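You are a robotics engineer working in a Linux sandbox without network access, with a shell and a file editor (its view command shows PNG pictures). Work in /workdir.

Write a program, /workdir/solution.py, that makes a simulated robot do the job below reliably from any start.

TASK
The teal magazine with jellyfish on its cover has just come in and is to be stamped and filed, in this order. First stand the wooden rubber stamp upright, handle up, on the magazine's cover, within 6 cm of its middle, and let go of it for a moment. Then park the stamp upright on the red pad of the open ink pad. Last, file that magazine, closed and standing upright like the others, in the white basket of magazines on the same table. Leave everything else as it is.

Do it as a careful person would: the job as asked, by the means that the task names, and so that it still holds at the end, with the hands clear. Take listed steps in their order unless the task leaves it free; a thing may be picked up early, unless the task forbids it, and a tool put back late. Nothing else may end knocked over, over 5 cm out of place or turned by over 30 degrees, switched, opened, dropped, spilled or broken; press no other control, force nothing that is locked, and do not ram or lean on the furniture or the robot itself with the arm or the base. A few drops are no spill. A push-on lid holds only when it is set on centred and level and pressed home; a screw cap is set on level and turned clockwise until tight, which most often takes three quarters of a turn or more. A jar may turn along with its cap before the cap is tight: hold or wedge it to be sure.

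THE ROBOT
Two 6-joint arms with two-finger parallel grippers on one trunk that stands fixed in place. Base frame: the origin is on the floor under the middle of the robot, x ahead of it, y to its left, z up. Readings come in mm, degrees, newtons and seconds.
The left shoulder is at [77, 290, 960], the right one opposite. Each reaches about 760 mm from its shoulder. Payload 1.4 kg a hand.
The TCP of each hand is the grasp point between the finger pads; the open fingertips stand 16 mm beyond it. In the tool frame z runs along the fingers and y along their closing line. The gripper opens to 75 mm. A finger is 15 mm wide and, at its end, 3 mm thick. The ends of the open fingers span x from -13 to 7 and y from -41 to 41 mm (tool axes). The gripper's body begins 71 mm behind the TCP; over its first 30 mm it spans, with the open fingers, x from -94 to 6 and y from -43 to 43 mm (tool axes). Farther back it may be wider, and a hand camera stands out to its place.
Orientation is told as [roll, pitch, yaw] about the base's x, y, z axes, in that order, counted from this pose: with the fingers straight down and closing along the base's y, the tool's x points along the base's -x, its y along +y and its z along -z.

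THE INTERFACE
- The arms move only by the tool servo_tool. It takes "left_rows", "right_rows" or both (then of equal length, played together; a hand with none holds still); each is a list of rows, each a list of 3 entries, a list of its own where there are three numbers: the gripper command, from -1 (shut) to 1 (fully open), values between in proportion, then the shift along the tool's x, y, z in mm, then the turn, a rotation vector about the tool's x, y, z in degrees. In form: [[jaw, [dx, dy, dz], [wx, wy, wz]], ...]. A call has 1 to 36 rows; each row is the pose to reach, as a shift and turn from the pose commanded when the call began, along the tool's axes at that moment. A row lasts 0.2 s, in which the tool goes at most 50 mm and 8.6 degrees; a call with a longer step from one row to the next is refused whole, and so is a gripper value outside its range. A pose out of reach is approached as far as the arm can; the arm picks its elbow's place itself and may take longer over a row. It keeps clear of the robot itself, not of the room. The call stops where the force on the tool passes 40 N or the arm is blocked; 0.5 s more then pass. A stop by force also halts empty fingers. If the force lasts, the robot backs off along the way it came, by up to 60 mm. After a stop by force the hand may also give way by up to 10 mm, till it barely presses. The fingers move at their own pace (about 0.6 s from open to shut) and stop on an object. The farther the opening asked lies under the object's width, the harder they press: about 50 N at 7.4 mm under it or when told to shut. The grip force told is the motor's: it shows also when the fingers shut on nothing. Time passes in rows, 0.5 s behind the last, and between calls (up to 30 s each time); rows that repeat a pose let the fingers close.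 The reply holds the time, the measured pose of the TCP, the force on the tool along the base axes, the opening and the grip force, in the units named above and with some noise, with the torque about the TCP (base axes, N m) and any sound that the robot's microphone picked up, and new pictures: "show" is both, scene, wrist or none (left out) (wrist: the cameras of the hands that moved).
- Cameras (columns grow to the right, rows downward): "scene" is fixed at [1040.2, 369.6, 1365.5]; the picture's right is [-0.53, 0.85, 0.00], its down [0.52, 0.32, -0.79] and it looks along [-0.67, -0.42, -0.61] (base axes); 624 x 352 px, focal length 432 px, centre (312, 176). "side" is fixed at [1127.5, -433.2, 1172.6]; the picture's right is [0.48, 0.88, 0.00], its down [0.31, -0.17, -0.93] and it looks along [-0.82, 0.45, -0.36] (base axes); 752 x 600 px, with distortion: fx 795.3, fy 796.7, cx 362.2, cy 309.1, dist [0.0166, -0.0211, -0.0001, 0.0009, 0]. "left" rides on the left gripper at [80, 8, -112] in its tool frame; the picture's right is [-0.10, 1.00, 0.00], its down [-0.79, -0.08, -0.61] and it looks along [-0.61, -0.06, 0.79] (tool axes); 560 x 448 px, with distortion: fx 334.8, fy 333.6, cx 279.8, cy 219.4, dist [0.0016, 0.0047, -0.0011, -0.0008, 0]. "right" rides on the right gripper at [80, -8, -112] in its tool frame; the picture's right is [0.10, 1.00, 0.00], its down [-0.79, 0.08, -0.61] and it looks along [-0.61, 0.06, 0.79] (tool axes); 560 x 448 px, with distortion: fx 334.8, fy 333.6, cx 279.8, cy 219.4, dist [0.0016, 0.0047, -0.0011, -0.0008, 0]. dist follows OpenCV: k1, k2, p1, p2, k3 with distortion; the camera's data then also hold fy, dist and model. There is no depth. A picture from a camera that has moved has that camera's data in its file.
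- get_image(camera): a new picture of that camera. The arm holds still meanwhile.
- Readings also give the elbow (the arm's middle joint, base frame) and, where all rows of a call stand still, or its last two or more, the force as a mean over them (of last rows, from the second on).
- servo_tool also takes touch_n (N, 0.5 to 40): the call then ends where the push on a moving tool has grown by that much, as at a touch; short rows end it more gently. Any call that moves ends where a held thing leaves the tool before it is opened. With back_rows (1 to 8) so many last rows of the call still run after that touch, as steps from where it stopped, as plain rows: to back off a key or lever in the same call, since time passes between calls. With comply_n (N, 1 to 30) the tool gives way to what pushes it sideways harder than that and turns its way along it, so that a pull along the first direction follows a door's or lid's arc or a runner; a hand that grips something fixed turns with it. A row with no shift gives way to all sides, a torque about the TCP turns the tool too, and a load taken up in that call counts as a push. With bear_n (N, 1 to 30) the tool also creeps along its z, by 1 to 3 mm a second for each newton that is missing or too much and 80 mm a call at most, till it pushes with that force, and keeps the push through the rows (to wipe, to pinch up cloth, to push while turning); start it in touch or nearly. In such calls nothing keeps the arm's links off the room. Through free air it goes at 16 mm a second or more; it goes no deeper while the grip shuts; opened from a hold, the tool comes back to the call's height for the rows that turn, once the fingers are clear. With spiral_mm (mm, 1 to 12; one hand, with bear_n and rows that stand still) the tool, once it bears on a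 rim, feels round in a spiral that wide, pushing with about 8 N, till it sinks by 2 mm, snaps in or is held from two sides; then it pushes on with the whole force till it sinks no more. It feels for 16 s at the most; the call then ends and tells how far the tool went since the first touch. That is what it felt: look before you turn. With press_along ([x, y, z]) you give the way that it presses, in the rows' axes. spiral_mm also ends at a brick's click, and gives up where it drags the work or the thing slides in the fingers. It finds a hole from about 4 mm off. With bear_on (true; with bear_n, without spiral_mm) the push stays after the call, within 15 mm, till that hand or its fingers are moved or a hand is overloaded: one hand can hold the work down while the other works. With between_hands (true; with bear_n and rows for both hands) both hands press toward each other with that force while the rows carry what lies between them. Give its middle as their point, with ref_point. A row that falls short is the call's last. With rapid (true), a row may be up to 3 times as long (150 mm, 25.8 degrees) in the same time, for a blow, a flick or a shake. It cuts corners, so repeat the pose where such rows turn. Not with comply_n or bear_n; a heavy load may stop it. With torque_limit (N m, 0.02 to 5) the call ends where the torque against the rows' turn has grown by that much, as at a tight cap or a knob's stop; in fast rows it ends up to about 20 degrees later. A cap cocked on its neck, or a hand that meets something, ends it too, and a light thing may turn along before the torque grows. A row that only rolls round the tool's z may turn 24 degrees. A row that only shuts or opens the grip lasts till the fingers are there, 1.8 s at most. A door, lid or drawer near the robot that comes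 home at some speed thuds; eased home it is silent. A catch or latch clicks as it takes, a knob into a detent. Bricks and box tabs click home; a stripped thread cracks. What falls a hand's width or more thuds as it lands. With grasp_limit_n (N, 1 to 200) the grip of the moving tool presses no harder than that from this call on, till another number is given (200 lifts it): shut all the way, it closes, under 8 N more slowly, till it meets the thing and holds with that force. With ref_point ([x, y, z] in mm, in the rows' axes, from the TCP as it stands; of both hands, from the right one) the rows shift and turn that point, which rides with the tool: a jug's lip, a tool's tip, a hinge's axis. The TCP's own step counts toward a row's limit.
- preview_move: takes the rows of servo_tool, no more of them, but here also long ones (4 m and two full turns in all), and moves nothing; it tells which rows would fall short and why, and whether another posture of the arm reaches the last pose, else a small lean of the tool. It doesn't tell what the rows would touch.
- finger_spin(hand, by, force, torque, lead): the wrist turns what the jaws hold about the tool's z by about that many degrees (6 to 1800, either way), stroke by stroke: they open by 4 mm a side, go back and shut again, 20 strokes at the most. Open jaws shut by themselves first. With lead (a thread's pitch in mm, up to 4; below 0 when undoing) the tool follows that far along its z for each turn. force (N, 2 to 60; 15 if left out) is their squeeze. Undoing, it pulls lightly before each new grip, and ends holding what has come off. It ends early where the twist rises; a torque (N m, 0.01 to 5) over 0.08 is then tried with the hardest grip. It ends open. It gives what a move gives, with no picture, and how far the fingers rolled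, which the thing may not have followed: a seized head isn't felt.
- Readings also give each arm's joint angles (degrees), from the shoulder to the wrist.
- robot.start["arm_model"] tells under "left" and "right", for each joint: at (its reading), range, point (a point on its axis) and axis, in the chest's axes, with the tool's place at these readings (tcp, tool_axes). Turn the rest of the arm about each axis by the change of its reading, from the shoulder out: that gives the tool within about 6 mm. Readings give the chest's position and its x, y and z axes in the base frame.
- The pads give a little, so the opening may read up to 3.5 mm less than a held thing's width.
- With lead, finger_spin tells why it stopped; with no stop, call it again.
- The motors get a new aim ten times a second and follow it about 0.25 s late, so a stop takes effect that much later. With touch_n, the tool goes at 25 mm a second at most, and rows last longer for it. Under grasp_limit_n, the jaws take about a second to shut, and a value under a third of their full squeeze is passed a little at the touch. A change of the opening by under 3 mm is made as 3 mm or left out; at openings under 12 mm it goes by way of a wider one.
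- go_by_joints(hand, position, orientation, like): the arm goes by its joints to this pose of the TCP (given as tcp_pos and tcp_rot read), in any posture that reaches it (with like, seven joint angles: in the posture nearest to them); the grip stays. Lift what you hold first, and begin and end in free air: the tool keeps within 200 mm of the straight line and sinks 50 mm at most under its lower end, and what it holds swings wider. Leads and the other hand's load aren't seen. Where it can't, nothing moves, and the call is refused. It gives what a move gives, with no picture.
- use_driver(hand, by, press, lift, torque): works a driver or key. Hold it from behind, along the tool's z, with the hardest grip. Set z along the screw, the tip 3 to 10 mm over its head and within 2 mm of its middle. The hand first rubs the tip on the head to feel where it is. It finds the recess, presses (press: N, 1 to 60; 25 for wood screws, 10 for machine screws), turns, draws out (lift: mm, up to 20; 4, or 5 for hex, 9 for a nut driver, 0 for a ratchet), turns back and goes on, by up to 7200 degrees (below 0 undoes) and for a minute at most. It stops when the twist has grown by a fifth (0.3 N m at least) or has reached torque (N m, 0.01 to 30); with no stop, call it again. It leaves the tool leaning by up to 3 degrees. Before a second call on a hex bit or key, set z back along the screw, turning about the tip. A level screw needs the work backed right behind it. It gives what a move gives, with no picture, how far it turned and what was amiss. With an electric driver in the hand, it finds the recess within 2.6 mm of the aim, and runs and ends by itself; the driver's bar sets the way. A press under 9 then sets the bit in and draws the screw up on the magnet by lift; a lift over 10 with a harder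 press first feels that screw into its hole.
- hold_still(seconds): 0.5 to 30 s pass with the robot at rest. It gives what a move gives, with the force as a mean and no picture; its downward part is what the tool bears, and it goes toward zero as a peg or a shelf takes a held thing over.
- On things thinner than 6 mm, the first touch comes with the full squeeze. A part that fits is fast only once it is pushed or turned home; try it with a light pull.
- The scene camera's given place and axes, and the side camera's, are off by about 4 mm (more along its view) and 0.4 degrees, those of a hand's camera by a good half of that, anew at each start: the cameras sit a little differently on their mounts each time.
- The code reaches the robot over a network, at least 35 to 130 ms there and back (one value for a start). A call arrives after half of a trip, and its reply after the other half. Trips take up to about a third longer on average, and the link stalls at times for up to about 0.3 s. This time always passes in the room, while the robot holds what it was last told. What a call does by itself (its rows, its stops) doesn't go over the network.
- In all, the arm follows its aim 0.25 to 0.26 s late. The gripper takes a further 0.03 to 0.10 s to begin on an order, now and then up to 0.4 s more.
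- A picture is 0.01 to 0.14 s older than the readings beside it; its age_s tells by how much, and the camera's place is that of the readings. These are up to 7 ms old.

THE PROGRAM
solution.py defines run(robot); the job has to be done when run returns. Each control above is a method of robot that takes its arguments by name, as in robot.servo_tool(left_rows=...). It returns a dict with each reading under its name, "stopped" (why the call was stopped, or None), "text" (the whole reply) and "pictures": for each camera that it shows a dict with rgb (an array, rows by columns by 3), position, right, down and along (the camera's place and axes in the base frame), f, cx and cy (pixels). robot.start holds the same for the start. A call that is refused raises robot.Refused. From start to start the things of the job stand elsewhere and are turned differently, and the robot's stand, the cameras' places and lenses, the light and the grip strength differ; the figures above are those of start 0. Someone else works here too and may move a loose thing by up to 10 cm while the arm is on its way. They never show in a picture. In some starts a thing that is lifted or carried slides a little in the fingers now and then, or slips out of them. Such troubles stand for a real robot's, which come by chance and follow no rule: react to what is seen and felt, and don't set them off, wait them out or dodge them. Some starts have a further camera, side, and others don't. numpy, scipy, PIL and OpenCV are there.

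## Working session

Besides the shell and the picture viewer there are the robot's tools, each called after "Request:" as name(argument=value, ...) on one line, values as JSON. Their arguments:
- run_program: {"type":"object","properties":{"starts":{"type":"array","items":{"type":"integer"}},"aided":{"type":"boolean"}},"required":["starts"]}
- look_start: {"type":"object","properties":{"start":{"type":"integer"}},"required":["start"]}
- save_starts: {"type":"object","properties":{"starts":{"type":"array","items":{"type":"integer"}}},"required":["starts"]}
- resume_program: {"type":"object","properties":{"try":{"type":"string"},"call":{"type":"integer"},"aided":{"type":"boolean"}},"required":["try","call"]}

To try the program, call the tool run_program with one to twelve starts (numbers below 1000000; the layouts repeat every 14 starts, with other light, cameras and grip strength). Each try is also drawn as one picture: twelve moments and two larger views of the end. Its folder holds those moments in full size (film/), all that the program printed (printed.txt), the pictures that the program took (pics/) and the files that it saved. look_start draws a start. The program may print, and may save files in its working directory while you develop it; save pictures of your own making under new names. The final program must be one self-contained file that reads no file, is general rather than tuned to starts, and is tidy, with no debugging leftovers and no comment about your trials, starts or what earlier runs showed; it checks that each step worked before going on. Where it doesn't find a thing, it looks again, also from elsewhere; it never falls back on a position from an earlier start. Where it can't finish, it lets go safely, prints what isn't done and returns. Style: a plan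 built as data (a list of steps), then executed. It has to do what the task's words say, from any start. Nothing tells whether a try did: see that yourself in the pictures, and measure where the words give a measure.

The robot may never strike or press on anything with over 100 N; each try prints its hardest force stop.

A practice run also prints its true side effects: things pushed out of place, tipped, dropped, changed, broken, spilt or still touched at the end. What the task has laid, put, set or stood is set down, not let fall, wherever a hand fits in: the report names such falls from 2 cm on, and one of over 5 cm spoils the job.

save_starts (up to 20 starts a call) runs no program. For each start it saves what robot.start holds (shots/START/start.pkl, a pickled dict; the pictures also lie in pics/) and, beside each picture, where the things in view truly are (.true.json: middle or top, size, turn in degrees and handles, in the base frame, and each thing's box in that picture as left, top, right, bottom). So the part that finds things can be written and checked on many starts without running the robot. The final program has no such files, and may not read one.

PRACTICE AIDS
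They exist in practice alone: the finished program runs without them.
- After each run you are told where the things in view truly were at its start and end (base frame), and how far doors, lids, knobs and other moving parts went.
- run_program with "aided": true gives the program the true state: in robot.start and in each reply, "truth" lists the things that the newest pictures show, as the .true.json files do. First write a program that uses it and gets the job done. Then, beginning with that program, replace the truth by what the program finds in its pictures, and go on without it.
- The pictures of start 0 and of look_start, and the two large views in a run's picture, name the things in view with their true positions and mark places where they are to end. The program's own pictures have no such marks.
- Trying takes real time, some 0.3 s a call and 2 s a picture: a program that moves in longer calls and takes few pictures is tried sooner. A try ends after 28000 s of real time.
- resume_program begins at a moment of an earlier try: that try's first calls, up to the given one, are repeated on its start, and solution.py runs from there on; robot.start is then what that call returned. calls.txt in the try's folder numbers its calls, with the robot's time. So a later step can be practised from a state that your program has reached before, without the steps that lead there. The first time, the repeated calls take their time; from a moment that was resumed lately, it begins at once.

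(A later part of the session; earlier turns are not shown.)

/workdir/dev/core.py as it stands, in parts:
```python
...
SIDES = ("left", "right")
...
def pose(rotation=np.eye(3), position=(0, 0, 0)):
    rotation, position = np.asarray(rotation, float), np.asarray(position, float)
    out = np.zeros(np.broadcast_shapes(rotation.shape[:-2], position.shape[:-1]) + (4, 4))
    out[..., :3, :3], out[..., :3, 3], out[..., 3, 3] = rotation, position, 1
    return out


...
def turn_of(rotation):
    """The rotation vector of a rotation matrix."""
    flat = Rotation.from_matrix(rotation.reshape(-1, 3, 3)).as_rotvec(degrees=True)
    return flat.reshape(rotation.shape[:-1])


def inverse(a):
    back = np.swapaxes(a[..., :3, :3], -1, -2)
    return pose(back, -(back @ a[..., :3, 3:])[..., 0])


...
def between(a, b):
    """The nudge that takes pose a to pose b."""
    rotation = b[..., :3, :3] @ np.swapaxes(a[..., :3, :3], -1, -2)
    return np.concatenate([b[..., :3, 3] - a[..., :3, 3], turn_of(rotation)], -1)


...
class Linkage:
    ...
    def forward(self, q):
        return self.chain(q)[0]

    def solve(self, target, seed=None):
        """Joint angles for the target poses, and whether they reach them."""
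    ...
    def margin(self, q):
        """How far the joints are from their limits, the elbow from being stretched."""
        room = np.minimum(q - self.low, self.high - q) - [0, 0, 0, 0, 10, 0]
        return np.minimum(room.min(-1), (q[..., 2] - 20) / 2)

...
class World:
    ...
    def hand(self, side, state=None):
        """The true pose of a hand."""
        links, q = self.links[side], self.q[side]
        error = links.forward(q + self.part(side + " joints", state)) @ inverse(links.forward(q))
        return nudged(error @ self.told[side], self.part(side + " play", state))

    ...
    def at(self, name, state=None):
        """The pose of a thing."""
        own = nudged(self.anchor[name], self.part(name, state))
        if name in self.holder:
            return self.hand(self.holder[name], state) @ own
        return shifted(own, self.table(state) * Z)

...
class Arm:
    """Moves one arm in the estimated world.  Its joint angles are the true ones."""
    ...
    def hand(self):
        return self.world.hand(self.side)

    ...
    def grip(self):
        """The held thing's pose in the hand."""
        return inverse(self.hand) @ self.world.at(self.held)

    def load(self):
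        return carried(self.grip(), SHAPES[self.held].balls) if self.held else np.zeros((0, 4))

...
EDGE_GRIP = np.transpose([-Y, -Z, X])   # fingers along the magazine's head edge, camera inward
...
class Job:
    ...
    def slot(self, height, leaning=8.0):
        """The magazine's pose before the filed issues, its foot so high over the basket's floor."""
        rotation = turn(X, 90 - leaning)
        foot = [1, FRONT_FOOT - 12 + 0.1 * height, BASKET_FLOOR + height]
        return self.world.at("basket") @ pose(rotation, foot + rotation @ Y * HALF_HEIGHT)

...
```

```bash
cd /workdir/dev; cat p5_job.py
```

```text
# ---------------------------------------------------------------- the job

def tilted(azimuth, tilt, roll):
    """A hand's rotation: fingers down, leaning out toward the azimuth, rolled about themselves."""
    return turn(Z, azimuth) @ turn(Y, -np.asarray(tilt)) @ DOWN @ turn(Z, roll)


def backed(hand, by):
    return hand @ pose(position=-by * Z)


REST = {"left": pose(tilted(20, 30, 0), (310, 390, 1090)),
        "right": pose(tilted(-20, 30, 0), (310, -390, 1090))}
LOOKOUTS = [("right", (420, -60)), ("right", (430, -330)), ("left", (450, 130)), ("right", (600, -150))]
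KNOB_OPENING, EDGE_OPENING = 46.0, 56.0
EDGE_GRIP = np.transpose([-Y, -Z, X])   # fingers along the magazine's head edge, camera inward
SLIP = {"stamp": np.array([2, 0.5, 2, 2, 6, 2]), "magazine": np.array([4, 0.5, 4, 1.5, 6, 1.5])}


class Job:
    def __init__(self, robot):
        self.robot, self.world = robot, World(robot.start)
        self.arms = {side: Arm(robot, self.world, side) for side in SIDES}
        self.unsure = False

    # -- seeing

    def study(self, view, wanted=()):
        """Update the estimate with a picture; gives the names of the things that it shows."""
        world = self.world
        for name in world.holder:
            world.allow_slip(name, SLIP[name])
        seen, missing = world.observe(view)
        for name in SHAPES:
            if name in seen or name in world.holder:
                continue
            if name in missing or (name in wanted and name in world.anchor):
                where = world.at(name)[:3, 3], 130
            elif name == "tray" and "magazine" in world.anchor:
                where = world.at("magazine")[:3, 3], 130
            else:
                where = ()
            if (name in missing or name in wanted) and world.find(view, name, *where):
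                seen.append(name)
        return seen

    def look(self, camera, *wanted):
        return self.study(self.world.view(camera, self.robot.get_image(camera=camera)), wanted)

    def vantage(self, arm, points, name=None, distances=(250, 320, 400), facing=Z):
        """A pose, not the present one, from which the hand's camera has a good view of the points."""
        azimuth, tilt, roll, distance = combinations(range(-60, 91, 15), range(0, 76, 15), (-45, 0, 45), distances)
        mount, rotation = self.world.mount[arm.side], tilted(azimuth, tilt, roll)
        sight = mount[:3, 3] + distance[:, None] * (mount[:3, :3] @ unit(np.array([0, -0.3, 1])))
        hands = pose(rotation, points.mean(0) - (rotation @ sight[..., None])[..., 0])
        value = arm.rate(hands, FULL_OPENING, others=True)
        hands, value, distance = (a[value > 10] for a in (hands, value, distance))
        if not len(hands):
            raise Trouble("the %s hand has no place to look from" % arm.side)
        ahead = place(inverse(hands @ mount), points)
        across, down = np.moveaxis(ahead[..., :2] / np.maximum(ahead[..., 2:], 1), -1, 0)
        shown = (abs(across) < 0.75) & (down > -0.6) & (down < np.where(abs(across) < 0.2, 0.2, -0.15))
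        shown &= self.world.unscreened((hands @ mount)[:, None, :3, 3], name, points)
        square = np.minimum(unit((hands @ mount)[:, :3, 3] - points.mean(0)) @ facing, 0.8)
        away = norm(between(arm.hand, hands) * [1, 1, 1, 3, 3, 3])
        return hands[np.argmax(shown.mean(1) + 1.5 * square + value / 100 - distance / 2000
                               - away / 3000 - (away < 80))]

    def visit(self, side, name):
        """Take a hand's camera to where it has a good view of a thing."""
        arm, world = self.arms[side], self.world
        points = place(world.at(name), np.vstack(SHAPES[name].parts))
        arm.travel(self.vantage(arm, points[::1 + len(points) // 24], name))

    def locate(self, name):
        """Have a hand's camera see a thing at rest: where it was, or else wherever it is."""
        for _ in range(2 * (name in self.world.anchor)):
            side = "left" if self.world.at(name)[1, 3] > 180 else "right"
            self.use_only(side)
            self.visit(side, name)
            if name in self.look(side, name):
                return
        self.world.forget(name)
        self.look("scene", name)
        for side, spot in LOOKOUTS:
            arm = self.use_only(side)
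            arm.travel(self.vantage(arm, circle(90, self.world.table()) + [*spot, 0], distances=(330, 400)))
            if name in self.look(side, name):
                return
        raise Trouble("the %s is nowhere to be seen" % name)

    def survey(self):
        """Find all things, with the first pictures and then with a closer look."""
        seen = set()
        for camera in ("scene", "right", "left"):
            shown = self.study(self.world.view(camera, self.robot.start), SHAPES.keys() - self.world.anchor.keys())
            seen.update(shown if camera in SIDES else [])
        for name in SHAPES:
            if name not in seen or name in ("pad", "stamp"):
                self.locate(name)

    # -- the arms

    def rest(self, side):
        arm = self.arms[side]
        if norm(between(arm.hand, REST[side])) > 40:
            arm.travel(REST[side])

    def use_only(self, side):
        """Get the other arm out of the way; gives this one."""
        other = SIDES[side == "left"]
        if not self.arms[other].held:
            self.rest(other)
        return self.arms[side]

    # -- the stamp

    def spot_on(self, target, arm):
        """Where the stamp's foot is to stand on the magazine or the pad."""
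        where = self.world.at(target)
        if target == "pad":
            return where[:3, 3] + PAD_TOP * Z
        nearer = unit((arm.links.points[0] - where[:3, 3]) * [1, 1, 0])
        return where[:3, 3] + 30 * nearer + HALF_THICKNESS * Z

    def rate_knob_grips(self, arm, hands, **how):
        """How good these poses at the knob are, with the ways to them and up from them."""
        value = arm.rate(hands, KNOB_OPENING, **how)
        for other in (backed(hands, 25), backed(hands, 50), shifted(hands, 30 * Z)):
            value[value > 0] = np.minimum(value[value > 0], arm.rate(other[value > 0], KNOB_OPENING, **how))
        return value

    def choose_knob_grip(self, target):
        """The arm, and its hand's pose about the knob, that do best both here and at the target."""
        world, best = self.world, (-99, None, None)
        azimuths = np.arange(-120, 121, 10.0)
        tilt, roll, depth, azimuth = (a.reshape(-1, len(azimuths)) for a in
                                      combinations(range(15, 56, 5), (0, -20, 20, -40, 40), (0, 5), azimuths))
        grips = pose(tilted(azimuth, tilt, roll)) @ pose(position=depth[..., None] * unit(np.array([0.5, 0, -1])))
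        askew = heading(world.at("stamp")[:3, 0]) - heading(world.at(target)[:3, 0]) + azimuths - azimuths[:, None]
        misfit = (target == "pad") * np.maximum(abs(wrapped(askew, 180)) - 8, 0)
        for arm in self.arms.values():
            here, there = (self.rate_knob_grips(arm, shifted(grips, foot + KNOB * Z), without=["stamp"])
                           for foot in (world.at("stamp")[:3, 3], self.spot_on(target, arm)))
            there = (np.minimum(there, 18)[:, None] - misfit).max(-1)
            value = np.minimum(here, there) + 0.1 * (here + there) - abs(roll) / 10 - depth / 4 - tilt / 40
            value += 2 * (arm.side == "right")
            if value.max() > best[0]:
                best = (value.max(), arm, grips.reshape(-1, 4, 4)[np.argmax(value)])
        if best[0] < -3:
            raise Trouble("no grip takes the stamp from its place to the %s" % target)
        return best[1:]

    def close_in(self, arm, name, camera, grasp, ways_back):
        """Bring the hand to a pose at a thing in stages, looking at each: the thing may be moved.
        grasp() gives that pose by the newest estimate."""
        planned = grasp()
        for back in ways_back:
            if name not in self.look(camera, name):
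                raise Trouble("the %s is not where it was" % name)
            if norm(between(planned, grasp())) > 15:
                raise Moved("the %s has been moved" % name)
            arm.settle(back(grasp()))

    def take_stamp(self, target):
        world = self.world
        if "stamp" in world.holder:
            return
        if self.unsure:
            self.locate("stamp")
        arm, grip = self.choose_knob_grip(target)
        self.use_only(arm.side)

        def grasp():
            return shifted(grip, world.at("stamp")[:3, 3] + KNOB * Z)

        arm.travel(backed(grasp(), 50))
        arm.set_jaw(KNOB_OPENING)
        self.close_in(arm, "stamp", arm.side, grasp, [lambda p: backed(p, 25), lambda p: p, lambda p: p])
        arm.set_jaw(0, force=30, rows=7)
        if not 22 < arm.opening < 34:
            raise Trouble("the fingers did not meet the stamp's knob")
        world.put("stamp", world.at("stamp"), spread(2, 3), arm.side)
        arm.glide(shifted(arm.hand, 35 * Z))
        self.check_hold(arm, arm.side)

    def check_hold(self, arm, *cameras):
        name = arm.held
        if not any([name in self.look(camera) for camera in cameras]):
            raise Trouble("the %s is not seen in the hand" % name)

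    def set_stamp(self, target):
        world = self.world
        arm = self.arms[world.holder["stamp"]]

        def hand_for(yaw, height):
            return pose(turn(Z, yaw), self.spot_on(target, arm) + height * Z) @ inverse(arm.grip())

        yaws = np.arange(0, 360, 4.0)
        value = self.rate_knob_grips(arm, hand_for(yaws, 0))
        misfit = abs(wrapped(yaws - heading(world.at(target)[:3, 0]), 180))
        yaw = yaws[np.argmax(value - (target == "pad") * np.maximum(misfit - 8, 0.2 * misfit))]
        arm.travel(hand_for(yaw, 35), STEADY)
        for height in (12, -1.5):
            self.check_hold(arm, arm.side)
            arm.settle(hand_for(yaw, height), within=2 if height > 0 else 4)
        foot = world.at("stamp")[:3, 3] * [1, 1, 0] + self.spot_on(target, arm) * Z
        world.put("stamp", pose(turn(Z, yaw), foot), level_spread(4, 5))
        arm.set_jaw(KNOB_OPENING + 8, rows=8)
        arm.glide(backed(arm.hand, 50))
        arm.set_jaw(FULL_OPENING)

    def stamp_stands_on(self, target):
        side = min(SIDES, key=lambda s: norm(between(self.world.hand(s), self.world.at("stamp"))[:3]))
        if "stamp" not in self.look(side, "stamp"):
            self.locate("stamp")
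        own = inverse(self.world.at(target)) @ self.world.at("stamp")
        if target == "magazine":
            return norm(own[:2, 3]) < 52 and abs(own[2, 3] - HALF_THICKNESS) < 8
        return to_rectangle(place(own, rectangle(STAMP_X, STAMP_Y, 0)), PAD_X, PAD_Y).max() < 1

    # -- the magazine

    def slot(self, height, leaning=8.0):
        """The magazine's pose before the filed issues, its foot so high over the basket's floor."""
        rotation = turn(X, 90 - leaning)
        foot = [1, FRONT_FOOT - 12 + 0.1 * height, BASKET_FLOOR + height]
        return self.world.at("basket") @ pose(rotation, foot + rotation @ Y * HALF_HEIGHT)

    def tipped(self, angle):
        """The magazine's pose when its spine is raised and it rests on the tray's far rim."""
        lying = self.world.at("magazine")
        rim = place(inverse(lying) @ self.world.at("tray"), np.array([[RIM_X - 5, 0, RIM]]))[0]
        pivot = pose(position=[min(rim[0], HALF_WIDTH), 0, -HALF_THICKNESS])
        return lying @ pivot @ pose(turn(Y, angle)) @ inverse(pivot)

    def choose_edge_grip(self, arm):
        """The hand's pose in the magazine's frame, open and shut, and the angle between the two."""
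        inward, swing, pitch, bank, sink = combinations((30, 40, 50), (0, -10, -20, -30), range(14, 35, 4),
                                                        (0, 6), (0, 5, 10))
        point = np.stack([inward - HALF_WIDTH, 0 * inward + HALF_HEIGHT - 18, 0 * inward], -1)
        shut = pose(turn(Z, swing) @ EDGE_GRIP, point)
        opened = pose(turn(X, bank) @ turn(Y, pitch) @ shut[:, :3, :3], point - sink[:, None] * Z)
        lying = self.world.at("magazine")
        away = -(lying @ shut)[:, :3, 2]
        value = np.min([arm.rate(shifted(lying @ opened, by * away), EDGE_OPENING) for by in (0, 20, 45, 70)]
                       + [arm.rate(hand, 24.0, without=["magazine"]) for hand in
                          (self.tipped(pitch) @ shut, self.slot(0) @ shut, self.slot(125) @ shut)], 0)
        score = np.minimum(value, 12) + value / 10 - pitch / 8 - bank / 4 + inward / 15
        best = np.argmax(score)
        if value[best] < 1:
            raise Trouble("the fingers have no room at the magazine's edge")
        return opened[best], shut[best], pitch[best]

    def take_magazine(self):
        world = self.world
        if "magazine" in world.holder:
            return
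        arm = self.use_only("left")
        for name in ("basket", "magazine"):
            self.visit("left", name)
            if name not in self.look("left", name):
                self.locate(name)
        opened, shut, pitch = self.choose_edge_grip(arm)

        def grasp():
            return world.at("magazine") @ opened

        def back(by):
            return lambda hand: shifted(hand, -by * (world.at("magazine") @ shut)[:3, 2])

        arm.travel(back(70)(grasp()))
        arm.set_jaw(EDGE_OPENING)
        self.close_in(arm, "magazine", "scene", grasp, [back(45), back(0)])
        raised = [self.tipped(angle) for angle in (pitch / 2, pitch + 3)]
        arm.set_jaw(0, force=8, rows=3)
        arm.glide(raised[0] @ nudged(opened, between(opened, shut) * [1, 1, 1, 0.5, 0.5, 0.5]), raised[1] @ shut)
        arm.set_jaw(0, rows=5)
        if not 1.5 < arm.opening < 9:
            raise Trouble("the fingers did not meet the magazine")
        world.put("magazine", arm.hand @ inverse(shut), spread(3, 1), arm.side)
        arm.glide(shifted(arm.hand, 50 * Z))
        self.check_hold(arm, "scene")

    def file_magazine(self):
        world, arm, watcher = self.world, self.arms["left"], self.arms["right"]

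        def hand_for(height):
            return self.slot(height) @ inverse(arm.grip())

        arm.travel(hand_for(130), STEADY)
        points = np.vstack([place(self.slot(60), rectangle(HALF_WIDTH, HALF_HEIGHT, 8)),
                            place(world.at("basket"), rectangle(RIM_X, 30, RIM + 5) - 60 * Y)])
        watcher.travel(self.vantage(watcher, points, "magazine", (380, 450, 520), self.slot(60)[:3, 2]))
        for height in (125, 45, -2):
            self.check_hold(arm, "right", "scene")
            arm.settle(hand_for(height), within=2 if height > 0 else 5)
        arm.set_jaw(22, rows=6)
        world.put("magazine", self.slot(0, FRONT_LEAN + 2), np.array([6, 8, 2, 3, 1, 3]))
        arm.glide(shifted(backed(arm.hand, 50), 25 * Z), pace=SLOW)
        arm.glide(shifted(arm.hand, 40 * Z), pace=STEADY)

    def magazine_is_filed(self):
        if not any(["magazine" in self.look(camera) for camera in ("right", "scene")]):
            return False
        own = inverse(self.world.at("basket")) @ self.world.at("magazine")
        return own[2, 1] > 0.88 and abs(own[0, 3]) < 25 and own[2, 3] < BASKET_FLOOR + HALF_HEIGHT + 10

    def recover(self):
        """After trouble: tell what the hands still hold, and free the empty ones."""
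        for arm in self.arms.values():
            name = arm.held
            if name and arm.opening < {"stamp": 20, "magazine": 1.5}[name]:
                foot = self.world.at(name)[:3, 3] * [1, 1, 0]
                self.world.put(name, pose(position=foot + self.world.support(foot[None]) * Z), level_spread(5, 5))
            if not arm.held:
                if arm.jaw < -0.9:
                    arm.set_jaw(KNOB_OPENING)
                arm.retreat()
                arm.set_jaw(FULL_OPENING)

    def clear_hands(self):
        for side in SIDES:
            self.rest(side)


class Moved(Trouble):
    """A thing was seen at another place than the one that the step was planned for."""


Step = namedtuple("Step", "goal actions check")
PLAN = [
    Step("find the things", [(Job.survey,)], None),
    Step("stand the stamp on the magazine's cover",
         [(Job.take_stamp, "magazine"), (Job.set_stamp, "magazine")], (Job.stamp_stands_on, "magazine")),
    Step("park the stamp on the ink pad",
         [(Job.take_stamp, "pad"), (Job.set_stamp, "pad")], (Job.stamp_stands_on, "pad")),
    Step("file the magazine in the white basket",
         [(Job.take_magazine,), (Job.file_magazine,)], (Job.magazine_is_filed,)),
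    Step("take the hands clear", [(Job.clear_hands,)], None),
]


def attempt(job, step):
    """Carry out a step, anew after trouble; True once its check has passed."""
    for _ in range(4):
        try:
            if job.unsure:
                job.recover()
            for action, *arguments in step.actions:
                action(job, *arguments)
            if not step.check or step.check[0](job, *step.check[1:]):
                job.unsure = False
                return True
            raise Trouble("its check failed")
        except Trouble as trouble:
            print("Trying again to %s: %s." % (step.goal, trouble))
            job.unsure = True
    return False


def run(robot):
    job = Job(robot)
    for number, step in enumerate(PLAN):
        if not attempt(job, step):
            print("Not done: " + "; ".join(step.goal for step in PLAN[number:]) + ".")
            return
```

```bash
cd /workdir/dev; cat wrap.py; cat show.py; ls ../runs/006_start5; tail -50 ../runs/006_start5/log.txt | cut -c1-200
```

```text
# development wrapper: logs calls and observations of dev/core.py
import sys,pickle,time,traceback,os
sys.path.insert(0,'/workdir/dev')
import core
from core import *
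import dv
LOG=open('log.txt','w'); OBS=[]; CALLS=[]; S=dict(call=0,truth={},pics={},t=0,job=None)
def say(*a): print(f"[{S['call']:3d} {S['t']:5.1f}]",*a,file=LOG,flush=True)
def r1(x): return np.round(np.asarray(x,float),1).tolist()
def take_truth(rep):
    S['truth']={}
    for t in rep.get('truth') or []:
        if t['name']=='rubber stamp': S['truth']['stamp']=t
        if t['name']=='ink pad' and 'top' in t: S['truth']['pad']=t
        if t['name']=='magazine' and t.get('centre') and (t['centre'][1]<150 or 'mag' in S and norm(np.array(t['centre'])-S['mag'])<14): S['truth']['magazine']=t
    S['raw']=rep.get('truth')
class Proxy:
    def __init__(s,robot): s._r=robot; s.start=robot.start; s.Refused=robot.Refused; take_truth(robot.start); S['pics'].update(robot.start['pictures'])
    def __getattr__(s,name):
        def f(**k):
            rep=getattr(s._r,name)(**k); S['call']+=1; S['t']=rep.get('t',S['t'])
            if rep.get('pictures'): S['pics'].update(rep['pictures']); take_truth(rep)
            if name!='get_image':
                side='left' if 'left_rows' in k else 'right'; rows=k.get(side+'_rows',[[0]])
                CALLS.append(dict(side=side,k=k,q=rep.get(side+'_joint angles'),pos=rep.get(side+'_tcp_pos'),rot=rep.get(side+'_tcp_rot'),F=rep.get(side+'_force'),stopped=rep['stopped'],t=S['t'],call=S['call'],text=rep['text'] if rep['stopped'] else ''))
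                snd=[l for l in rep['text'].split('\n') if 'sound' in l.lower() or 'heard' in l.lower()]
                say(' ',side[0],len(rows),'rows',r1(rep.get(side+'_tcp_pos',0)),'w',rep.get(side+'_width'),'g',rep.get(side+'_grip_force'),'F',rep.get(side+'_force'),rep['stopped'] or '',*snd)
            return rep
        return f
def patch(cls,name,after=None,show=True):
    old=getattr(cls,name)
    def f(self,*a,**k):
        if show: say(name,*[x for x in a if isinstance(x,str)])
        t0=time.process_time(); r=old(self,*a,**k)
        if after: after(self,r,time.process_time()-t0,*a)
        return r
    setattr(cls,name,f); return f
_study=Job.study
def study(self,view,wanted=()):
    w=self.world; pic=S['pics'][view.camera]
    if 'magazine' in w.anchor: S['mag']=w.at('magazine')[:3,3]
    rec=dict(world=pickle.dumps(w),camera=view.camera,wanted=list(wanted),pic={**pic,'rgb':cv2.imencode('.png',pic['rgb'])[1]},truth=S['raw'],call=S['call'])
    seen=_study(self,view,wanted); OBS.append(rec); o=[]
    for n in w.anchor:
        m=w.marks(view,n); x=''
        if len(m.points): off,f=w.edges(view,m,3); x=f'{len(f)}/{np.mean(f&(abs(off)<2*np.hypot(.7,.5*m.scale))):.2f}'
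        t=S['truth'].get(n); e=''
        if t and n in seen:
            c=place(w.at(n),np.array([[0,0,dict(stamp=39,pad=14,magazine=-1.5)[n]]]))[0]; e=str(np.round(c-np.array(t.get('centre') or t.get('top'))).astype(int).tolist()).replace(' ','')
            if n=='stamp' and (t['tilt'] or lean(w.at(n))>1): e+=f"tilt{lean(w.at(n)):.0f}/{t['tilt']}"
        if x or n in seen: o.append(f"{n[:3]}{'+' if n in seen else '-'}{x}{e}")
    say(f'OBS{len(OBS)-1}',view.camera,' '.join(o))
    cv2.imwrite(f'obs{len(OBS)-1:02d}.jpg',dv.overlay(w,view,pic['rgb']))
    return seen
Job.study=study
for n in ('survey','locate','take_stamp','set_stamp','take_magazine','file_magazine','clear_hands','recover'):
    if hasattr(Job,n): patch(Job,n)
for n in ('choose_knob_grip','choose_edge_grip'):
    patch(Job,n,lambda s,r,dt,*a: say('   ->',*[x.side if isinstance(x,Arm) else (r1(x[:3,3]),r1(x[:3,2]*10),r1(x[:3,1]*10)) if np.ndim(x)==2 else x for x in r],f'{dt:.0f}s'))
patch(Arm,'route',lambda s,r,dt,*a: say('  route',s.side,f'room {s.clearance(r,s.opening,s.load()).min():.0f} {dt:.0f}s'),False)
patch(Arm,'settle',lambda s,r,dt,t,*a: say('  settled',r1(between(t,s.hand))),False)
def relink(x): return (getattr(Job,x[0].__name__ if x[0].__name__!='f' else None),*x[1:]) if x else x
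core.PLAN[:]=[s._replace(actions=[relink(a) for a in s.actions],check=relink(s.check)) for s in core.PLAN]
def _print(*a): say('PRINT',*a); print(*a)
core.print=_print
_ti=Trouble.__init__
Trouble.__init__=lambda s,*a: (say('TROUBLE',*a),_ti(s,*a))[1]
def run(robot):
    try: core.run(Proxy(robot))
    except Exception: say(traceback.format_exc()); print(traceback.format_exc()[-400:])
    finally: pickle.dump(OBS,open('obs.pkl','wb')); pickle.dump(({k:v for k,v in robot.start.items() if k!='pictures'},CALLS),open('calls.pkl','wb'))
import sys,glob
from dv import *
d=glob.glob(f'/workdir/runs/{int(sys.argv[1]):03d}_*')[0]
ims=[]
for a in sys.argv[2:]:
    I=cv2.imread(f'{d}/obs{int(a):02d}.jpg'); 
    if I.shape[1]>560: I=cv2.resize(I,(560,316))
    I=I[:370].copy(); cv2.putText(I,a,(5,20),0,.7,(255,255,255),2); ims.append(I)
sheet(ims,2)
calls.pkl
calls.txt
film
film.png
log.txt
obs.pkl
obs00.jpg
obs01.jpg
obs02.jpg
obs03.jpg
obs04.jpg
obs05.jpg
obs06.jpg
obs07.jpg
obs08.jpg
obs09.jpg
obs10.jpg
obs11.jpg
obs12.jpg
obs13.jpg
obs14.jpg
obs15.jpg
obs16.jpg
obs17.jpg
obs18.jpg
obs19.jpg
obs20.jpg
obs21.jpg
obs22.jpg
obs23.jpg
obs24.jpg
obs25.jpg
obs26.jpg
obs27.jpg
obs28.jpg
obs29.jpg
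obs30.jpg
obs31.jpg
obs32.jpg
obs33.jpg
obs34.jpg
obs35.jpg
obs36.jpg
obs37.jpg
obs38.jpg
obs39.jpg
pics
printed.txt
solution.py
[ 94 251.9] file_magazine
[ 94 251.9]   route left room 23 0s
[ 95 254.4]   l 9 rows [473.3, 300.3, 1117.7] w 4.4 g 60.0 F [2.1, 0.2, 1.6] 
[ 95 254.4]   route right room 43 0s
[ 96 256.3]   r 6 rows [459.1, -56.1, 865.5] w 75.0 g 0.1 F [-3.7, 0.8, 0.9] 
[ 97 256.3] OBS28 right mag+173/0.92 tra+43/0.93
[ 98 256.3] OBS29 scene mag+172/0.76[3,3,-2] bas+54/0.91 tra+74/0.95 pad+61/1.00[5,3,-1] sta+77/0.74[7,3,-1]
[ 99 260.3]   l 7 rows [468.5, 302.7, 1119.4] w 4.4 g 60.0 F [0.6, -0.8, -0.9] 
[100 262.3]   l 7 rows [471.1, 302.7, 1110.1] w 4.4 g 60.5 F [-1.4, 1.1, -0.3] 
[101 264.3]   l 7 rows [467.9, 302.8, 1117.6] w 4.4 g 59.6 F [0.6, -0.5, -2.7] 
[102 265.8]   l 5 rows [470.2, 302.1, 1113.5] w 4.4 g 59.9 F [-3.5, -0.3, -2.1] 
[102 265.8]   settled [0.5, -0.4, -1.6, 0.2, 0.1, -0.2]
[103 265.8] OBS30 right mag+173/0.88[5,5,-1] tra+44/0.93
[104 265.8] OBS31 scene mag+172/0.64[2,5,-3] bas+54/0.91 tra+73/0.96 pad+61/1.00[5,3,-1] sta+77/0.56[7,3,-1]
[104 265.8] TROUBLE the left arm can't reach there
[104 265.8] PRINT Trying again to file the magazine in the white basket: the left arm can't reach there.
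[104 265.8] recover
[105 269.4]   r 4 rows [459.7, -56.4, 865.7] w 75.0 g 0.1 F [-2.6, -0.5, 0.7] 
[105 269.4] take_magazine
[105 269.4] file_magazine
[105 269.4]   route left room 27 0s
[106 270.8]   l 4 rows [468.9, 302.4, 1117.6] w 4.4 g 60.5 F [1.5, -1.0, -3.8] 
[106 270.8]   route right room 46 0s
[107 272.7]   r 6 rows [385.7, -26.8, 860.0] w 75.0 g 0.1 F [2.8, 0.5, -2.4] 
[108 272.7] OBS32 right mag+169/0.96[3,4,-1] tra+34/0.94
[109 272.7] OBS33 scene mag+172/0.76[3,4,-3] bas+54/0.91 tra+93/0.97 pad+61/1.00[5,3,-1] sta+77/0.70[7,3,-1]
[110 276.6]   l 6 rows [470.3, 303.8, 1114.7] w 4.4 g 60.5 F [-1.9, 1.9, -3.6] 
[110 276.6]   settled [0.4, 0.2, -0.6, -0.3, 0.0, -0.2]
[111 276.6] OBS34 right mag+168/0.95[2,1,-1] tra+34/0.94
[112 276.6] OBS35 scene mag+172/0.69[1,3,-1] bas+54/0.91 tra+93/0.96 pad+61/1.00[5,3,-1] sta+77/0.64[7,3,-1]
[112 276.6] TROUBLE the left arm can't reach there
[112 276.6] PRINT Trying again to file the magazine in the white basket: the left arm can't reach there.
[112 276.6] recover
[113 280.1]   r 4 rows [385.3, -26.7, 859.9] w 75.0 g 0.0 F [2.1, 2.0, -1.9] 
[113 280.1] take_magazine
[113 280.1] file_magazine
[113 280.1]   route left room 25 0s
[114 281.5]   l 4 rows [469.5, 302.0, 1117.0] w 4.4 g 60.1 F [0.6, -0.2, -4.7] 
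[114 281.5]   route right room 45 0s
[115 283.4]   r 6 rows [456.9, -54.8, 863.8] w 75.0 g 0.2 F [-3.5, -0.5, 1.1] 
[116 283.4] OBS36 right mag+173/0.89[4,4,-1] tra+43/0.95
[117 283.4] OBS37 scene mag+172/0.74[2,4,-2] bas+54/0.91 tra+75/0.99 pad+61/1.00[5,3,-1] sta+77/0.68[7,3,-1]
[118 287.8]   l 8 rows [470.2, 303.9, 1118.6] w 4.4 g 60.1 F [0.1, -0.9, 1.4] 
[119 289.2]   l 4 rows [470.4, 303.9, 1113.7] w 4.4 g 59.8 F [2.1, -0.1, -2.0] 
[119 289.2]   settled [0.9, 0.3, -0.9, -0.0, -0.1, -0.0]
[120 289.2] OBS38 right mag+173/0.97[5,5,-1] tra+43/0.93
[121 289.2] OBS39 scene mag+172/0.73[3,5,-3] bas+54/0.91 tra+74/0.96 pad+61/1.00[5,3,-1] sta+77/0.55[7,3,-1]
[121 289.2] TROUBLE the left arm can't reach there
[121 289.2] PRINT Trying again to file the magazine in the white basket: the left arm can't reach there.
[121 289.2] PRINT Not done: file the magazine in the white basket; take the hands clear.
```

```bash
cd /workdir/dev; export OPENBLAS_NUM_THREADS=1; cat > t20.py <<'E'
import pickle,sys
from core import *
O=pickle.load(open('../runs/006_start5/obs.pkl','rb'))
w=pickle.loads(O[31]['world'])
class R: pass
j=Job.__new__(Job); j.world=w; j.robot=None; j.arms={s:Arm(None,w,s) for s in SIDES}
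a=j.arms['left']
np.set_printoptions(precision=1,suppress=True,linewidth=150)
print('q',w.q['left'],'true',a.joints, 'low',a.links.low,'high',a.links.high)
print('grip',between(pose(EDGE_GRIP.T),a.grip()), inverse(a.grip()))
for h in (130,125,80,45,0):
    t=j.slot(h)@inverse(a.grip())
    q,ok=a.links.solve(t,a.joints); print(h,q,ok,a.links.margin(q), between(a.links.forward(q),t), t[:3,3])
E
python3 t20.py; sed -n '/take_magazine/,/file_magazine/p' ../runs/006_start5/log.txt | head -50 | cut -c1-170
```

```text
q [ -1.9 -13.2 150.9 -66.8  88.4   9.3] true [ -1.9 -12.8 151.  -66.5  90.4   8.1] low [-148.  -88.    2.  -88.    2. -118.] high [173. 118. 175.  88. 178. 118.]
grip [140.2  -1.6  20.   -1.3  18.4   0.1] [[  0.3   0.    0.9 -63.1]
 [ -0.9   0.    0.3 126.7]
 [  0.   -1.    0.   -2.9]
 [  0.    0.    0.    1. ]]
130 [ -2.2 -14.  150.8 -65.2  89.8   8.4] True 22.77672622331768 [ 0.  0.  0. -0.  0. -0.] [ 469.2  308.7 1113.5]
125 [ -2.1 -13.2 151.6 -66.8  89.9   8.4] True 21.150780887964515 [ 0.  0.  0. -0. -0. -0.] [ 469.2  308.2 1108.5]
80 [ -1.   -2.7 157.1 -82.8  90.9   8.1] True 5.154082132029046 [ 0.  0.  0. -0.  0. -0.] [ 469.3  303.7 1063.5]
45 [ -0.2   7.9 160.4 -88.   91.7   7.8] False 0.0 [ 0.3  0.  37.   0.  -8.7  0. ] [ 469.4  300.2 1028.5]
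0 [  0.9  20.9 167.5 -88.   92.8   7.5] False 0.0 [ 43.2  -0.7 114.3  -0.5 -28.9  -0. ] [469.5 295.7 983.5]
[ 64 164.6] take_magazine
[ 64 164.6]   route right room 41 0s
[ 65 172.3]   r 31 rows [299.0, -388.6, 1091.6] w 75.0 g 0.0 F [1.3, -0.5, 2.0] 
[ 65 172.3]   route left room 85 0s
[ 66 176.3]   l 16 rows [402.8, 174.8, 1016.1] w 75.0 g 0.1 F [-0.4, 1.5, 1.2] 
[ 67 176.3] OBS19 left mag+12/0.83[5,5,0] bas+49/0.88
[ 67 176.3]   route left room 138 0s
[ 68 182.9]   l 25 rows [400.7, 41.3, 1019.5] w 75.0 g 0.1 F [-2.1, 3.6, -1.1] 
[ 69 182.9] OBS20 left mag+189/0.89[5,5,0] bas+19/0.84 tra+17/0.35 pad+28/1.00[5,4,0] sta+65/0.74[7,1,0]
[ 69 182.9] choose_edge_grip
[ 69 182.9]    -> ([-62.5, 119.5, -5.0], [9.5, 0.0, -3.1], [-3.1, 0.0, -9.5]) ([-62.5, 119.5, 0.0], [10.0, 0.0, 0.0], [0.0, 0.0, -10.0]) 18.0 0s
[ 69 182.9]   route left room 12 0s
[ 70 189.4]   l 20 rows [474.5, 6.4, 1066.3] w 75.0 g 0.0 F [2.6, -2.9, 1.1] 
[ 71 193.9]   l 20 rows [480.2, 107.1, 819.6] w 75.0 g 0.0 F [0.0, -1.3, 2.1] 
[ 72 195.5]   l 4 rows [479.8, 107.0, 818.9] w 56.1 g 0.1 F [0.9, -0.1, 1.9] 
[ 73 195.5] OBS21 scene mag+189/0.93[5,5,0] bas+47/0.89 tra+40/0.62 pad+60/1.00[5,3,0] sta+77/0.71[6,2,-1]
[ 74 198.8]   l 9 rows [506.7, 107.7, 823.9] w 56.1 g 0.1 F [-2.5, 0.4, 1.8] 
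[ 75 200.3]   l 5 rows [505.4, 107.9, 819.6] w 56.1 g 0.1 F [-0.9, 1.1, 2.8] 
[ 75 200.3]   settled [-0.3, 0.7, -0.9, 0.2, 0.0, 0.1]
[ 76 200.3] OBS22 scene mag+185/0.95[5,5,-1] bas+42/0.86 tra+40/0.70 pad+61/1.00[5,3,0] sta+77/0.61[6,2,-1]
[ 77 203.9]   l 12 rows [550.8, 107.2, 822.0] w 56.1 g 0.0 F [-2.5, 0.2, 3.3] 
[ 77 203.9]   settled [-0.1, -0.3, 1.3, -0.3, -0.1, 0.2]
[ 78 207.5]   l 3 rows [553.1, 106.8, 827.0] w 19.1 g 5.4 F [-2.3, 0.5, 1.4] 
[ 79 211.3]   l 16 rows [562.6, 107.9, 873.9] w 5.3 g 11.0 F [0.4, -0.5, -2.6] 
[ 80 212.8]   l 5 rows [562.7, 107.9, 874.0] w 5.3 g 10.9 F [-1.4, -0.7, -3.3] 
[ 81 216.0]   l 13 rows [555.6, 110.9, 900.6] w 4.8 g 8.5 F [-1.1, -0.3, -3.7] 
[ 82 216.0] OBS23 scene mag+172/0.88[3,4,0] bas+26/0.81 tra+56/0.88 pad+61/1.00[5,3,-1] sta+77/0.58[6,2,-1]
[ 82 216.0] file_magazine
[ 94 251.9] take_magazine
[ 94 251.9] file_magazine
[105 269.4] take_magazine
[105 269.4] file_magazine
[113 280.1] take_magazine
[113 280.1] file_magazine
```

View /workdir/runs/006_start5/film.png

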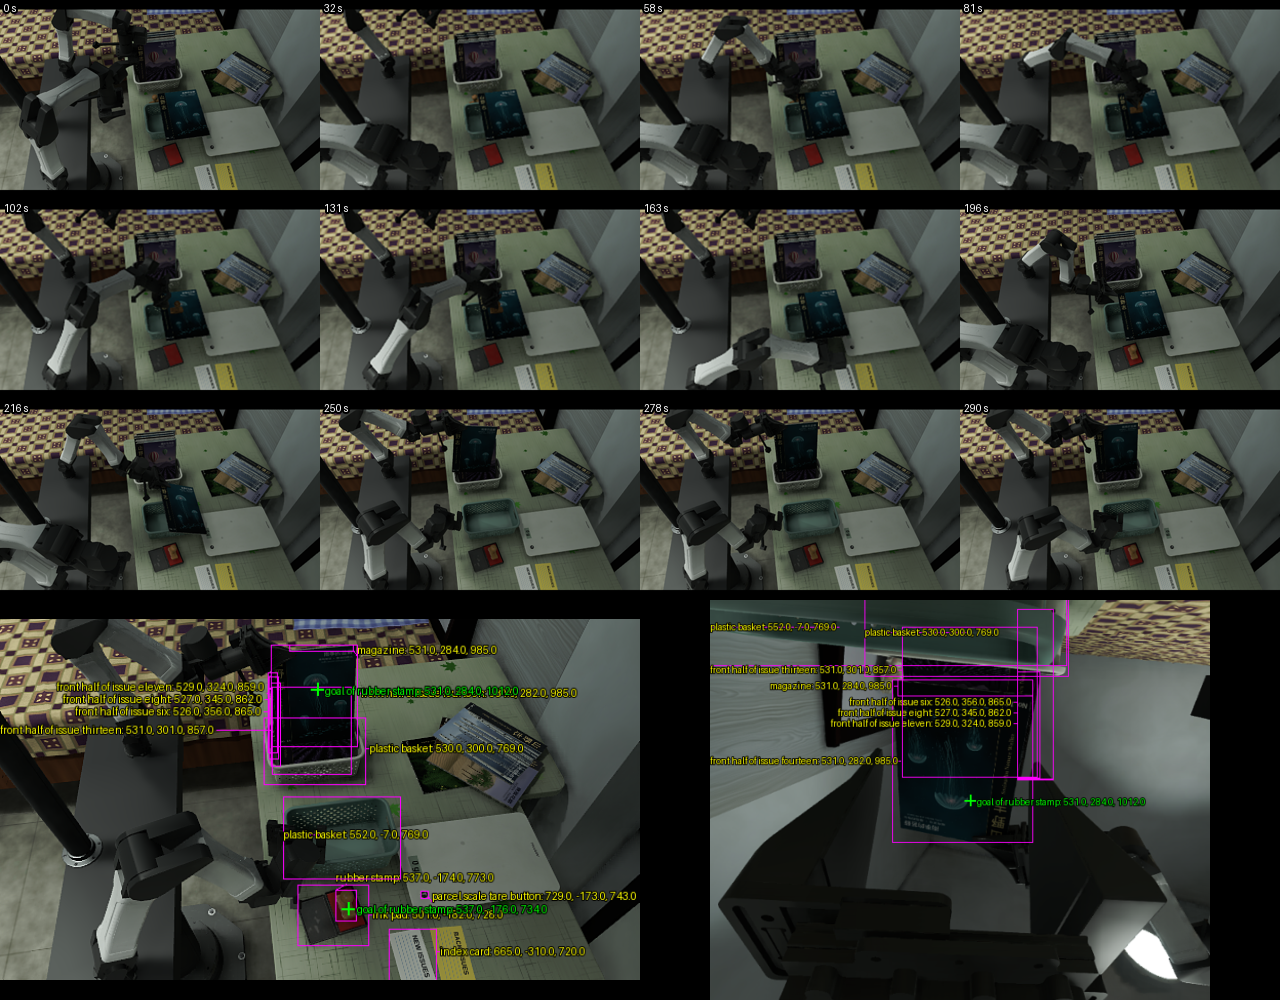

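```bash
cd /workdir/dev; sed -n '/^\[ 82/,/^\[ 95/p' ../runs/006_start5/log.txt | cut -c1-170; echo; sed -n '/take_magazine/,$p' ../runs/006_start1/log.txt | cut -c1-150 | tail -42; cat > t21.py <<'E'
import pickle,sys
from core import *
np.set_printoptions(precision=1,suppress=True,linewidth=150)
for r in sys.argv[1:]:
  O=pickle.load(open(f'../runs/{r}/obs.pkl','rb'))
  for i,o in enumerate(O):
    w=pickle.loads(o['world'])
    if 'magazine' in w.holder:
        g=inverse(w.at('magazine'))@w.hand('left'); print(r,i,o['camera'],g[:3,3],turn_of(g[:3,:3]@EDGE_GRIP.T))
E
python3 t21.py 006_start5 006_start1 005_start0
```

```text
[ 82 216.0] OBS23 scene mag+172/0.88[3,4,0] bas+26/0.81 tra+56/0.88 pad+61/1.00[5,3,-1] sta+77/0.58[6,2,-1]
[ 82 216.0] file_magazine
[ 82 216.0]   route left room 19 1s
[ 83 225.5]   l 30 rows [440.8, 92.6, 1202.6] w 5.1 g 9.0 F [3.8, -1.7, -1.6] 
[ 84 232.1]   l 30 rows [463.6, 297.1, 1100.4] w 4.8 g 8.6 F [-1.2, -0.9, -4.3] 
[ 84 232.1]   route right room 47 0s
[ 85 237.8]   r 25 rows [383.6, -26.1, 859.4] w 75.0 g 0.0 F [0.9, -0.2, 2.0] 
[ 86 237.8] OBS24 right mag+148/0.97 tra+34/0.94
[ 87 237.8] OBS25 scene mag+171/0.85 bas+43/0.88 tra+94/0.97 pad+61/1.00[6,3,-1] sta+77/0.73[7,3,-1]
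[ 88 243.7]   l 16 rows [473.8, 303.6, 1112.1] w 4.8 g 8.6 F [0.2, 0.9, 1.7] 
[ 89 245.4]   l 6 rows [471.0, 302.0, 1114.7] w 4.8 g 8.0 F [3.2, 0.6, -0.8] 
[ 90 247.0]   l 5 rows [469.7, 302.2, 1109.9] w 4.4 g 60.1 F [2.1, -0.1, -1.3] 
[ 91 248.6]   l 5 rows [470.2, 301.6, 1113.6] w 4.4 g 59.8 F [0.6, 0.8, -4.5] 
[ 91 248.6]   settled [-0.3, 0.3, 1.1, 0.2, 0.0, 0.2]
[ 92 248.6] OBS26 right mag+160/0.93 tra+34/0.94
[ 93 248.6] OBS27 scene mag+171/0.84 bas+45/0.89 tra+94/1.00 pad+61/1.00[5,3,-1] sta+77/0.60[7,3,-1]
[ 93 248.6] TROUBLE the left arm can't reach there
[ 93 248.6] PRINT Trying again to file the magazine in the white basket: the left arm can't reach there.
[ 93 248.6] recover
[ 94 251.9]   r 4 rows [383.2, -26.4, 858.4] w 75.0 g 0.0 F [1.0, -1.0, 2.2] 
[ 94 251.9] take_magazine
[ 94 251.9] file_magazine
[ 94 251.9]   route left room 23 0s
[ 95 254.4]   l 9 rows [473.3, 300.3, 1117.7] w 4.4 g 60.0 F [2.1, 0.2, 1.6] 

[ 63 161.4]   l 5 rows [500.1, 57.2, 812.8] w 56.1 g 0.1 F [-0.7, -0.4, 2.6] 
[ 64 163.3]   l 7 rows [499.7, 56.3, 816.0] w 56.1 g 0.1 F [1.2, -1.0, -2.8] 
[ 64 163.3]   settled [-0.6, 0.4, -0.3, 0.1, 0.2, -0.2]
[ 65 167.5]   l 3 rows [504.1, 54.7, 831.5] w 13.2 g 6.7 F [-0.7, 0.1, -1.1] 
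[ 66 171.1]   l 15 rows [513.4, 53.8, 867.7] w 5.6 g 11.0 F [0.0, 0.1, -2.5] 
[ 67 172.6]   l 5 rows [514.8, 54.0, 871.8] w 4.6 g 56.5 F [-0.3, 0.0, -1.6] 
[ 68 175.8]   l 13 rows [507.9, 57.8, 895.0] w 4.6 g 57.5 F [0.8, -0.2, -3.9] 
[ 69 175.8] OBS23 scene mag+174/0.91[5,1,-3] bas+31/0.74 tra+34/0.91 pad+52/1.00[4,-1,0] sta+99/0.89[4,-1,1]
[ 69 175.8] file_magazine
[ 69 175.8]   route left room 4 1s
[ 70 186.5]   l 31 rows [492.5, 171.1, 1257.1] w 4.6 g 57.3 F [-0.5, 0.1, -4.8] 
[ 71 193.3]   l 31 rows [415.9, 247.3, 1095.3] w 4.6 g 57.2 F [2.3, 0.3, -0.5] 
[ 71 193.3]   route right room 48 0s
[ 72 199.6]   r 28 rows [403.4, -109.1, 868.0] w 74.6 g 0.2 F [0.9, -1.8, 1.6] 
[ 73 199.6] OBS24 right mag+167/0.97 tra+44/0.93
[ 74 199.6] OBS25 scene mag+169/0.83[6,1,-3] bas+47/0.83 tra+88/0.88 pad+52/1.00[5,-1,-1] sta+99/0.89[4,-1,1]
[ 75 203.7]   l 8 rows [422.0, 246.3, 1097.9] w 4.6 g 56.8 F [-3.0, 1.0, -4.1] 
[ 76 205.5]   l 6 rows [420.6, 248.4, 1107.9] w 4.6 g 57.0 F [1.1, -0.1, -2.7] 
[ 77 207.4]   l 7 rows [422.9, 247.6, 1101.3] w 4.6 g 57.2 F [-2.4, -0.5, -2.7] 
[ 78 209.0]   l 5 rows [420.4, 248.5, 1106.8] w 4.6 g 57.3 F [-0.4, -0.3, -4.9] 
[ 78 209.0]   settled [-1.2, 0.7, 2.7, -0.2, -0.3, 0.0]
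[ 79 209.0] OBS26 right mag+174/0.93[9,3,1] tra+44/0.95
[ 80 209.0] OBS27 scene mag+162/0.84[6,1,-2] bas+49/0.84 tra+88/0.85 pad+52/1.00[5,-1,-1] sta+99/0.91[4,-1,1]
[ 81 216.1]   l 22 rows [427.6, 237.7, 1025.6] w 4.6 g 57.1 F [0.5, -0.5, 1.2] 
[ 82 217.9]   l 6 rows [422.4, 241.4, 1025.9] w 4.6 g 56.9 F [3.2, -1.1, -1.9] 
[ 83 219.5]   l 5 rows [421.4, 239.4, 1019.9] w 4.6 g 57.2 F [-0.8, -0.3, -0.3] 
[ 84 221.5]   l 7 rows [422.2, 242.3, 1024.4] w 4.6 g 56.7 F [0.7, 0.3, -3.5] 
[ 84 221.5]   settled [-0.1, 2.2, 0.4, 0.1, -0.3, 0.3]
[ 85 221.5] OBS28 right mag+123/0.93 tra+44/0.93
[ 86 221.5] OBS29 scene mag+137/0.85[5,1,-3] bas+49/0.84 tra+88/0.84 pad+52/1.00[5,-1,-1] sta+99/0.91[4,-1,1]
[ 87 227.1]   l 15 rows [425.2, 233.6, 978.1] w 4.6 g 57.3 F [-0.3, 2.2, 0.9] 
[ 87 227.1]   settled [3.5, -2.2, 0.3, 0.0, 0.2, -0.3]
[ 88 229.1]   l 6 rows [427.2, 233.0, 988.5] w 21.4 g 0.2 F [1.1, 0.8, -0.4] 
[ 89 232.6]   l 15 rows [378.6, 232.3, 1023.4] w 21.4 g 0.0 F [3.9, 0.4, 0.0] 
[ 90 234.4]   l 6 rows [375.8, 233.3, 1058.7] w 21.4 g 0.0 F [0.1, 0.4, -2.3] 
[ 91 234.4] OBS30 right mag+112/1.00 tra+44/0.95
[ 92 234.4] OBS31 scene mag+132/0.80[9,-10,-2] bas+51/0.82 tra+88/0.85 pad+52/1.00[5,-1,-1] sta+99/0.87[4,-1,1]
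[ 92 234.4] clear_hands
[ 92 234.4]   route left room 43 0s
[ 93 240.3]   l 20 rows [309.5, 387.4, 1089.4] w 21.4 g 0.1 F [0.1, -1.4, -1.5] 
[ 93 240.3]   route right room 48 0s
[ 94 246.5]   r 28 rows [304.2, -385.6, 1085.7] w 74.6 g 0.2 F [0.1, 0.9, -2.3] 
006_start5 23 scene [-62.5 119.5   0. ] [-0.  0.  0.]
006_start5 24 right [-59.9 119.4   0.5] [-0.3 -0.5 -1.7]
006_start5 25 scene [-60.8 124.   -1.4] [-0.  -0.3 10.1]
006_start5 26 right [-61.  125.3  -1.8] [ 0.3  0.  10.3]
006_start5 27 scene [-62.1 126.2  -1.9] [ 0.1 -0.6 18.4]
006_start5 28 right [-61.4 127.3  -2. ] [-0.1 -0.4 18.6]
006_start5 29 scene [-63.8 126.7  -2.5] [-0.1 -1.1 18.4]
006_start5 30 right [-61.4 128.4  -2.5] [-0.1 -0.8 18.4]
006_start5 31 scene [-63.1 126.7  -2.9] [-0.1 -1.3 18.4]
006_start5 32 right [-62.1 128.2  -3. ] [-0.3 -1.4 19. ]
006_start5 33 scene [-61.5 127.2  -3.1] [ 0.1 -1.  18.5]
006_start5 34 right [-61.2 128.8  -3.1] [ 0.1 -0.6 18.5]
006_start5 35 scene [-61.2 127.1  -3.4] [ 0.1 -1.3 18.5]
006_start5 36 right [-61.  127.2  -3.1] [-0.5 -1.1 18.7]
006_start5 37 scene [-62.9 127.3  -3.3] [-0.3 -1.3 18.4]
006_start5 38 right [-61.5 128.1  -3.2] [-0.6 -1.1 18.6]
006_start5 39 scene [-63.1 126.8  -3.4] [-0.1 -0.9 18.5]
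006_start1 23 scene [-62.5 119.5  -0. ] [-0. -0.  0.]
006_start1 24 right [-61.9 119.4   1.4] [-0.8 -0.5 -1. ]
006_start1 25 scene [-62.  117.4   0.4] [-0.3 -0.5 -0.9]
006_start1 26 right [-61.2 122.1   0.3] [ 0.1  0.8 -0.3]
006_start1 27 scene [-61.9 119.   -0.2] [-0.1 -0.2 -1. ]
006_start1 28 right [-60.7 121.7  -0.2] [ 0.5  0.8 -0.6]
006_start1 29 scene [-62.8 119.2  -0.4] [ 0.  -0.2 -1. ]
005_start0 23 scene [-62.5 119.5  -0. ] [ 0. -0. -0.]
005_start0 24 right [-81.4 121.6   3.4] [-0.3  0.  -0.1]
005_start0 25 scene [-86.8 118.5   2.4] [ 0.1 -0.1 -0.1]
005_start0 26 right [-86.8 118.4   2. ] [ 0.1 -0.  -0.1]
005_start0 27 scene [-87.  118.2   2.1] [ 0.1  0.1 -0.2]
005_start0 28 right [-87.  118.2   2. ] [ 0.1  0.1 -0.2]
005_start0 29 scene [-87.4 118.8   1.8] [ 0.   0.1 -0.2]
```

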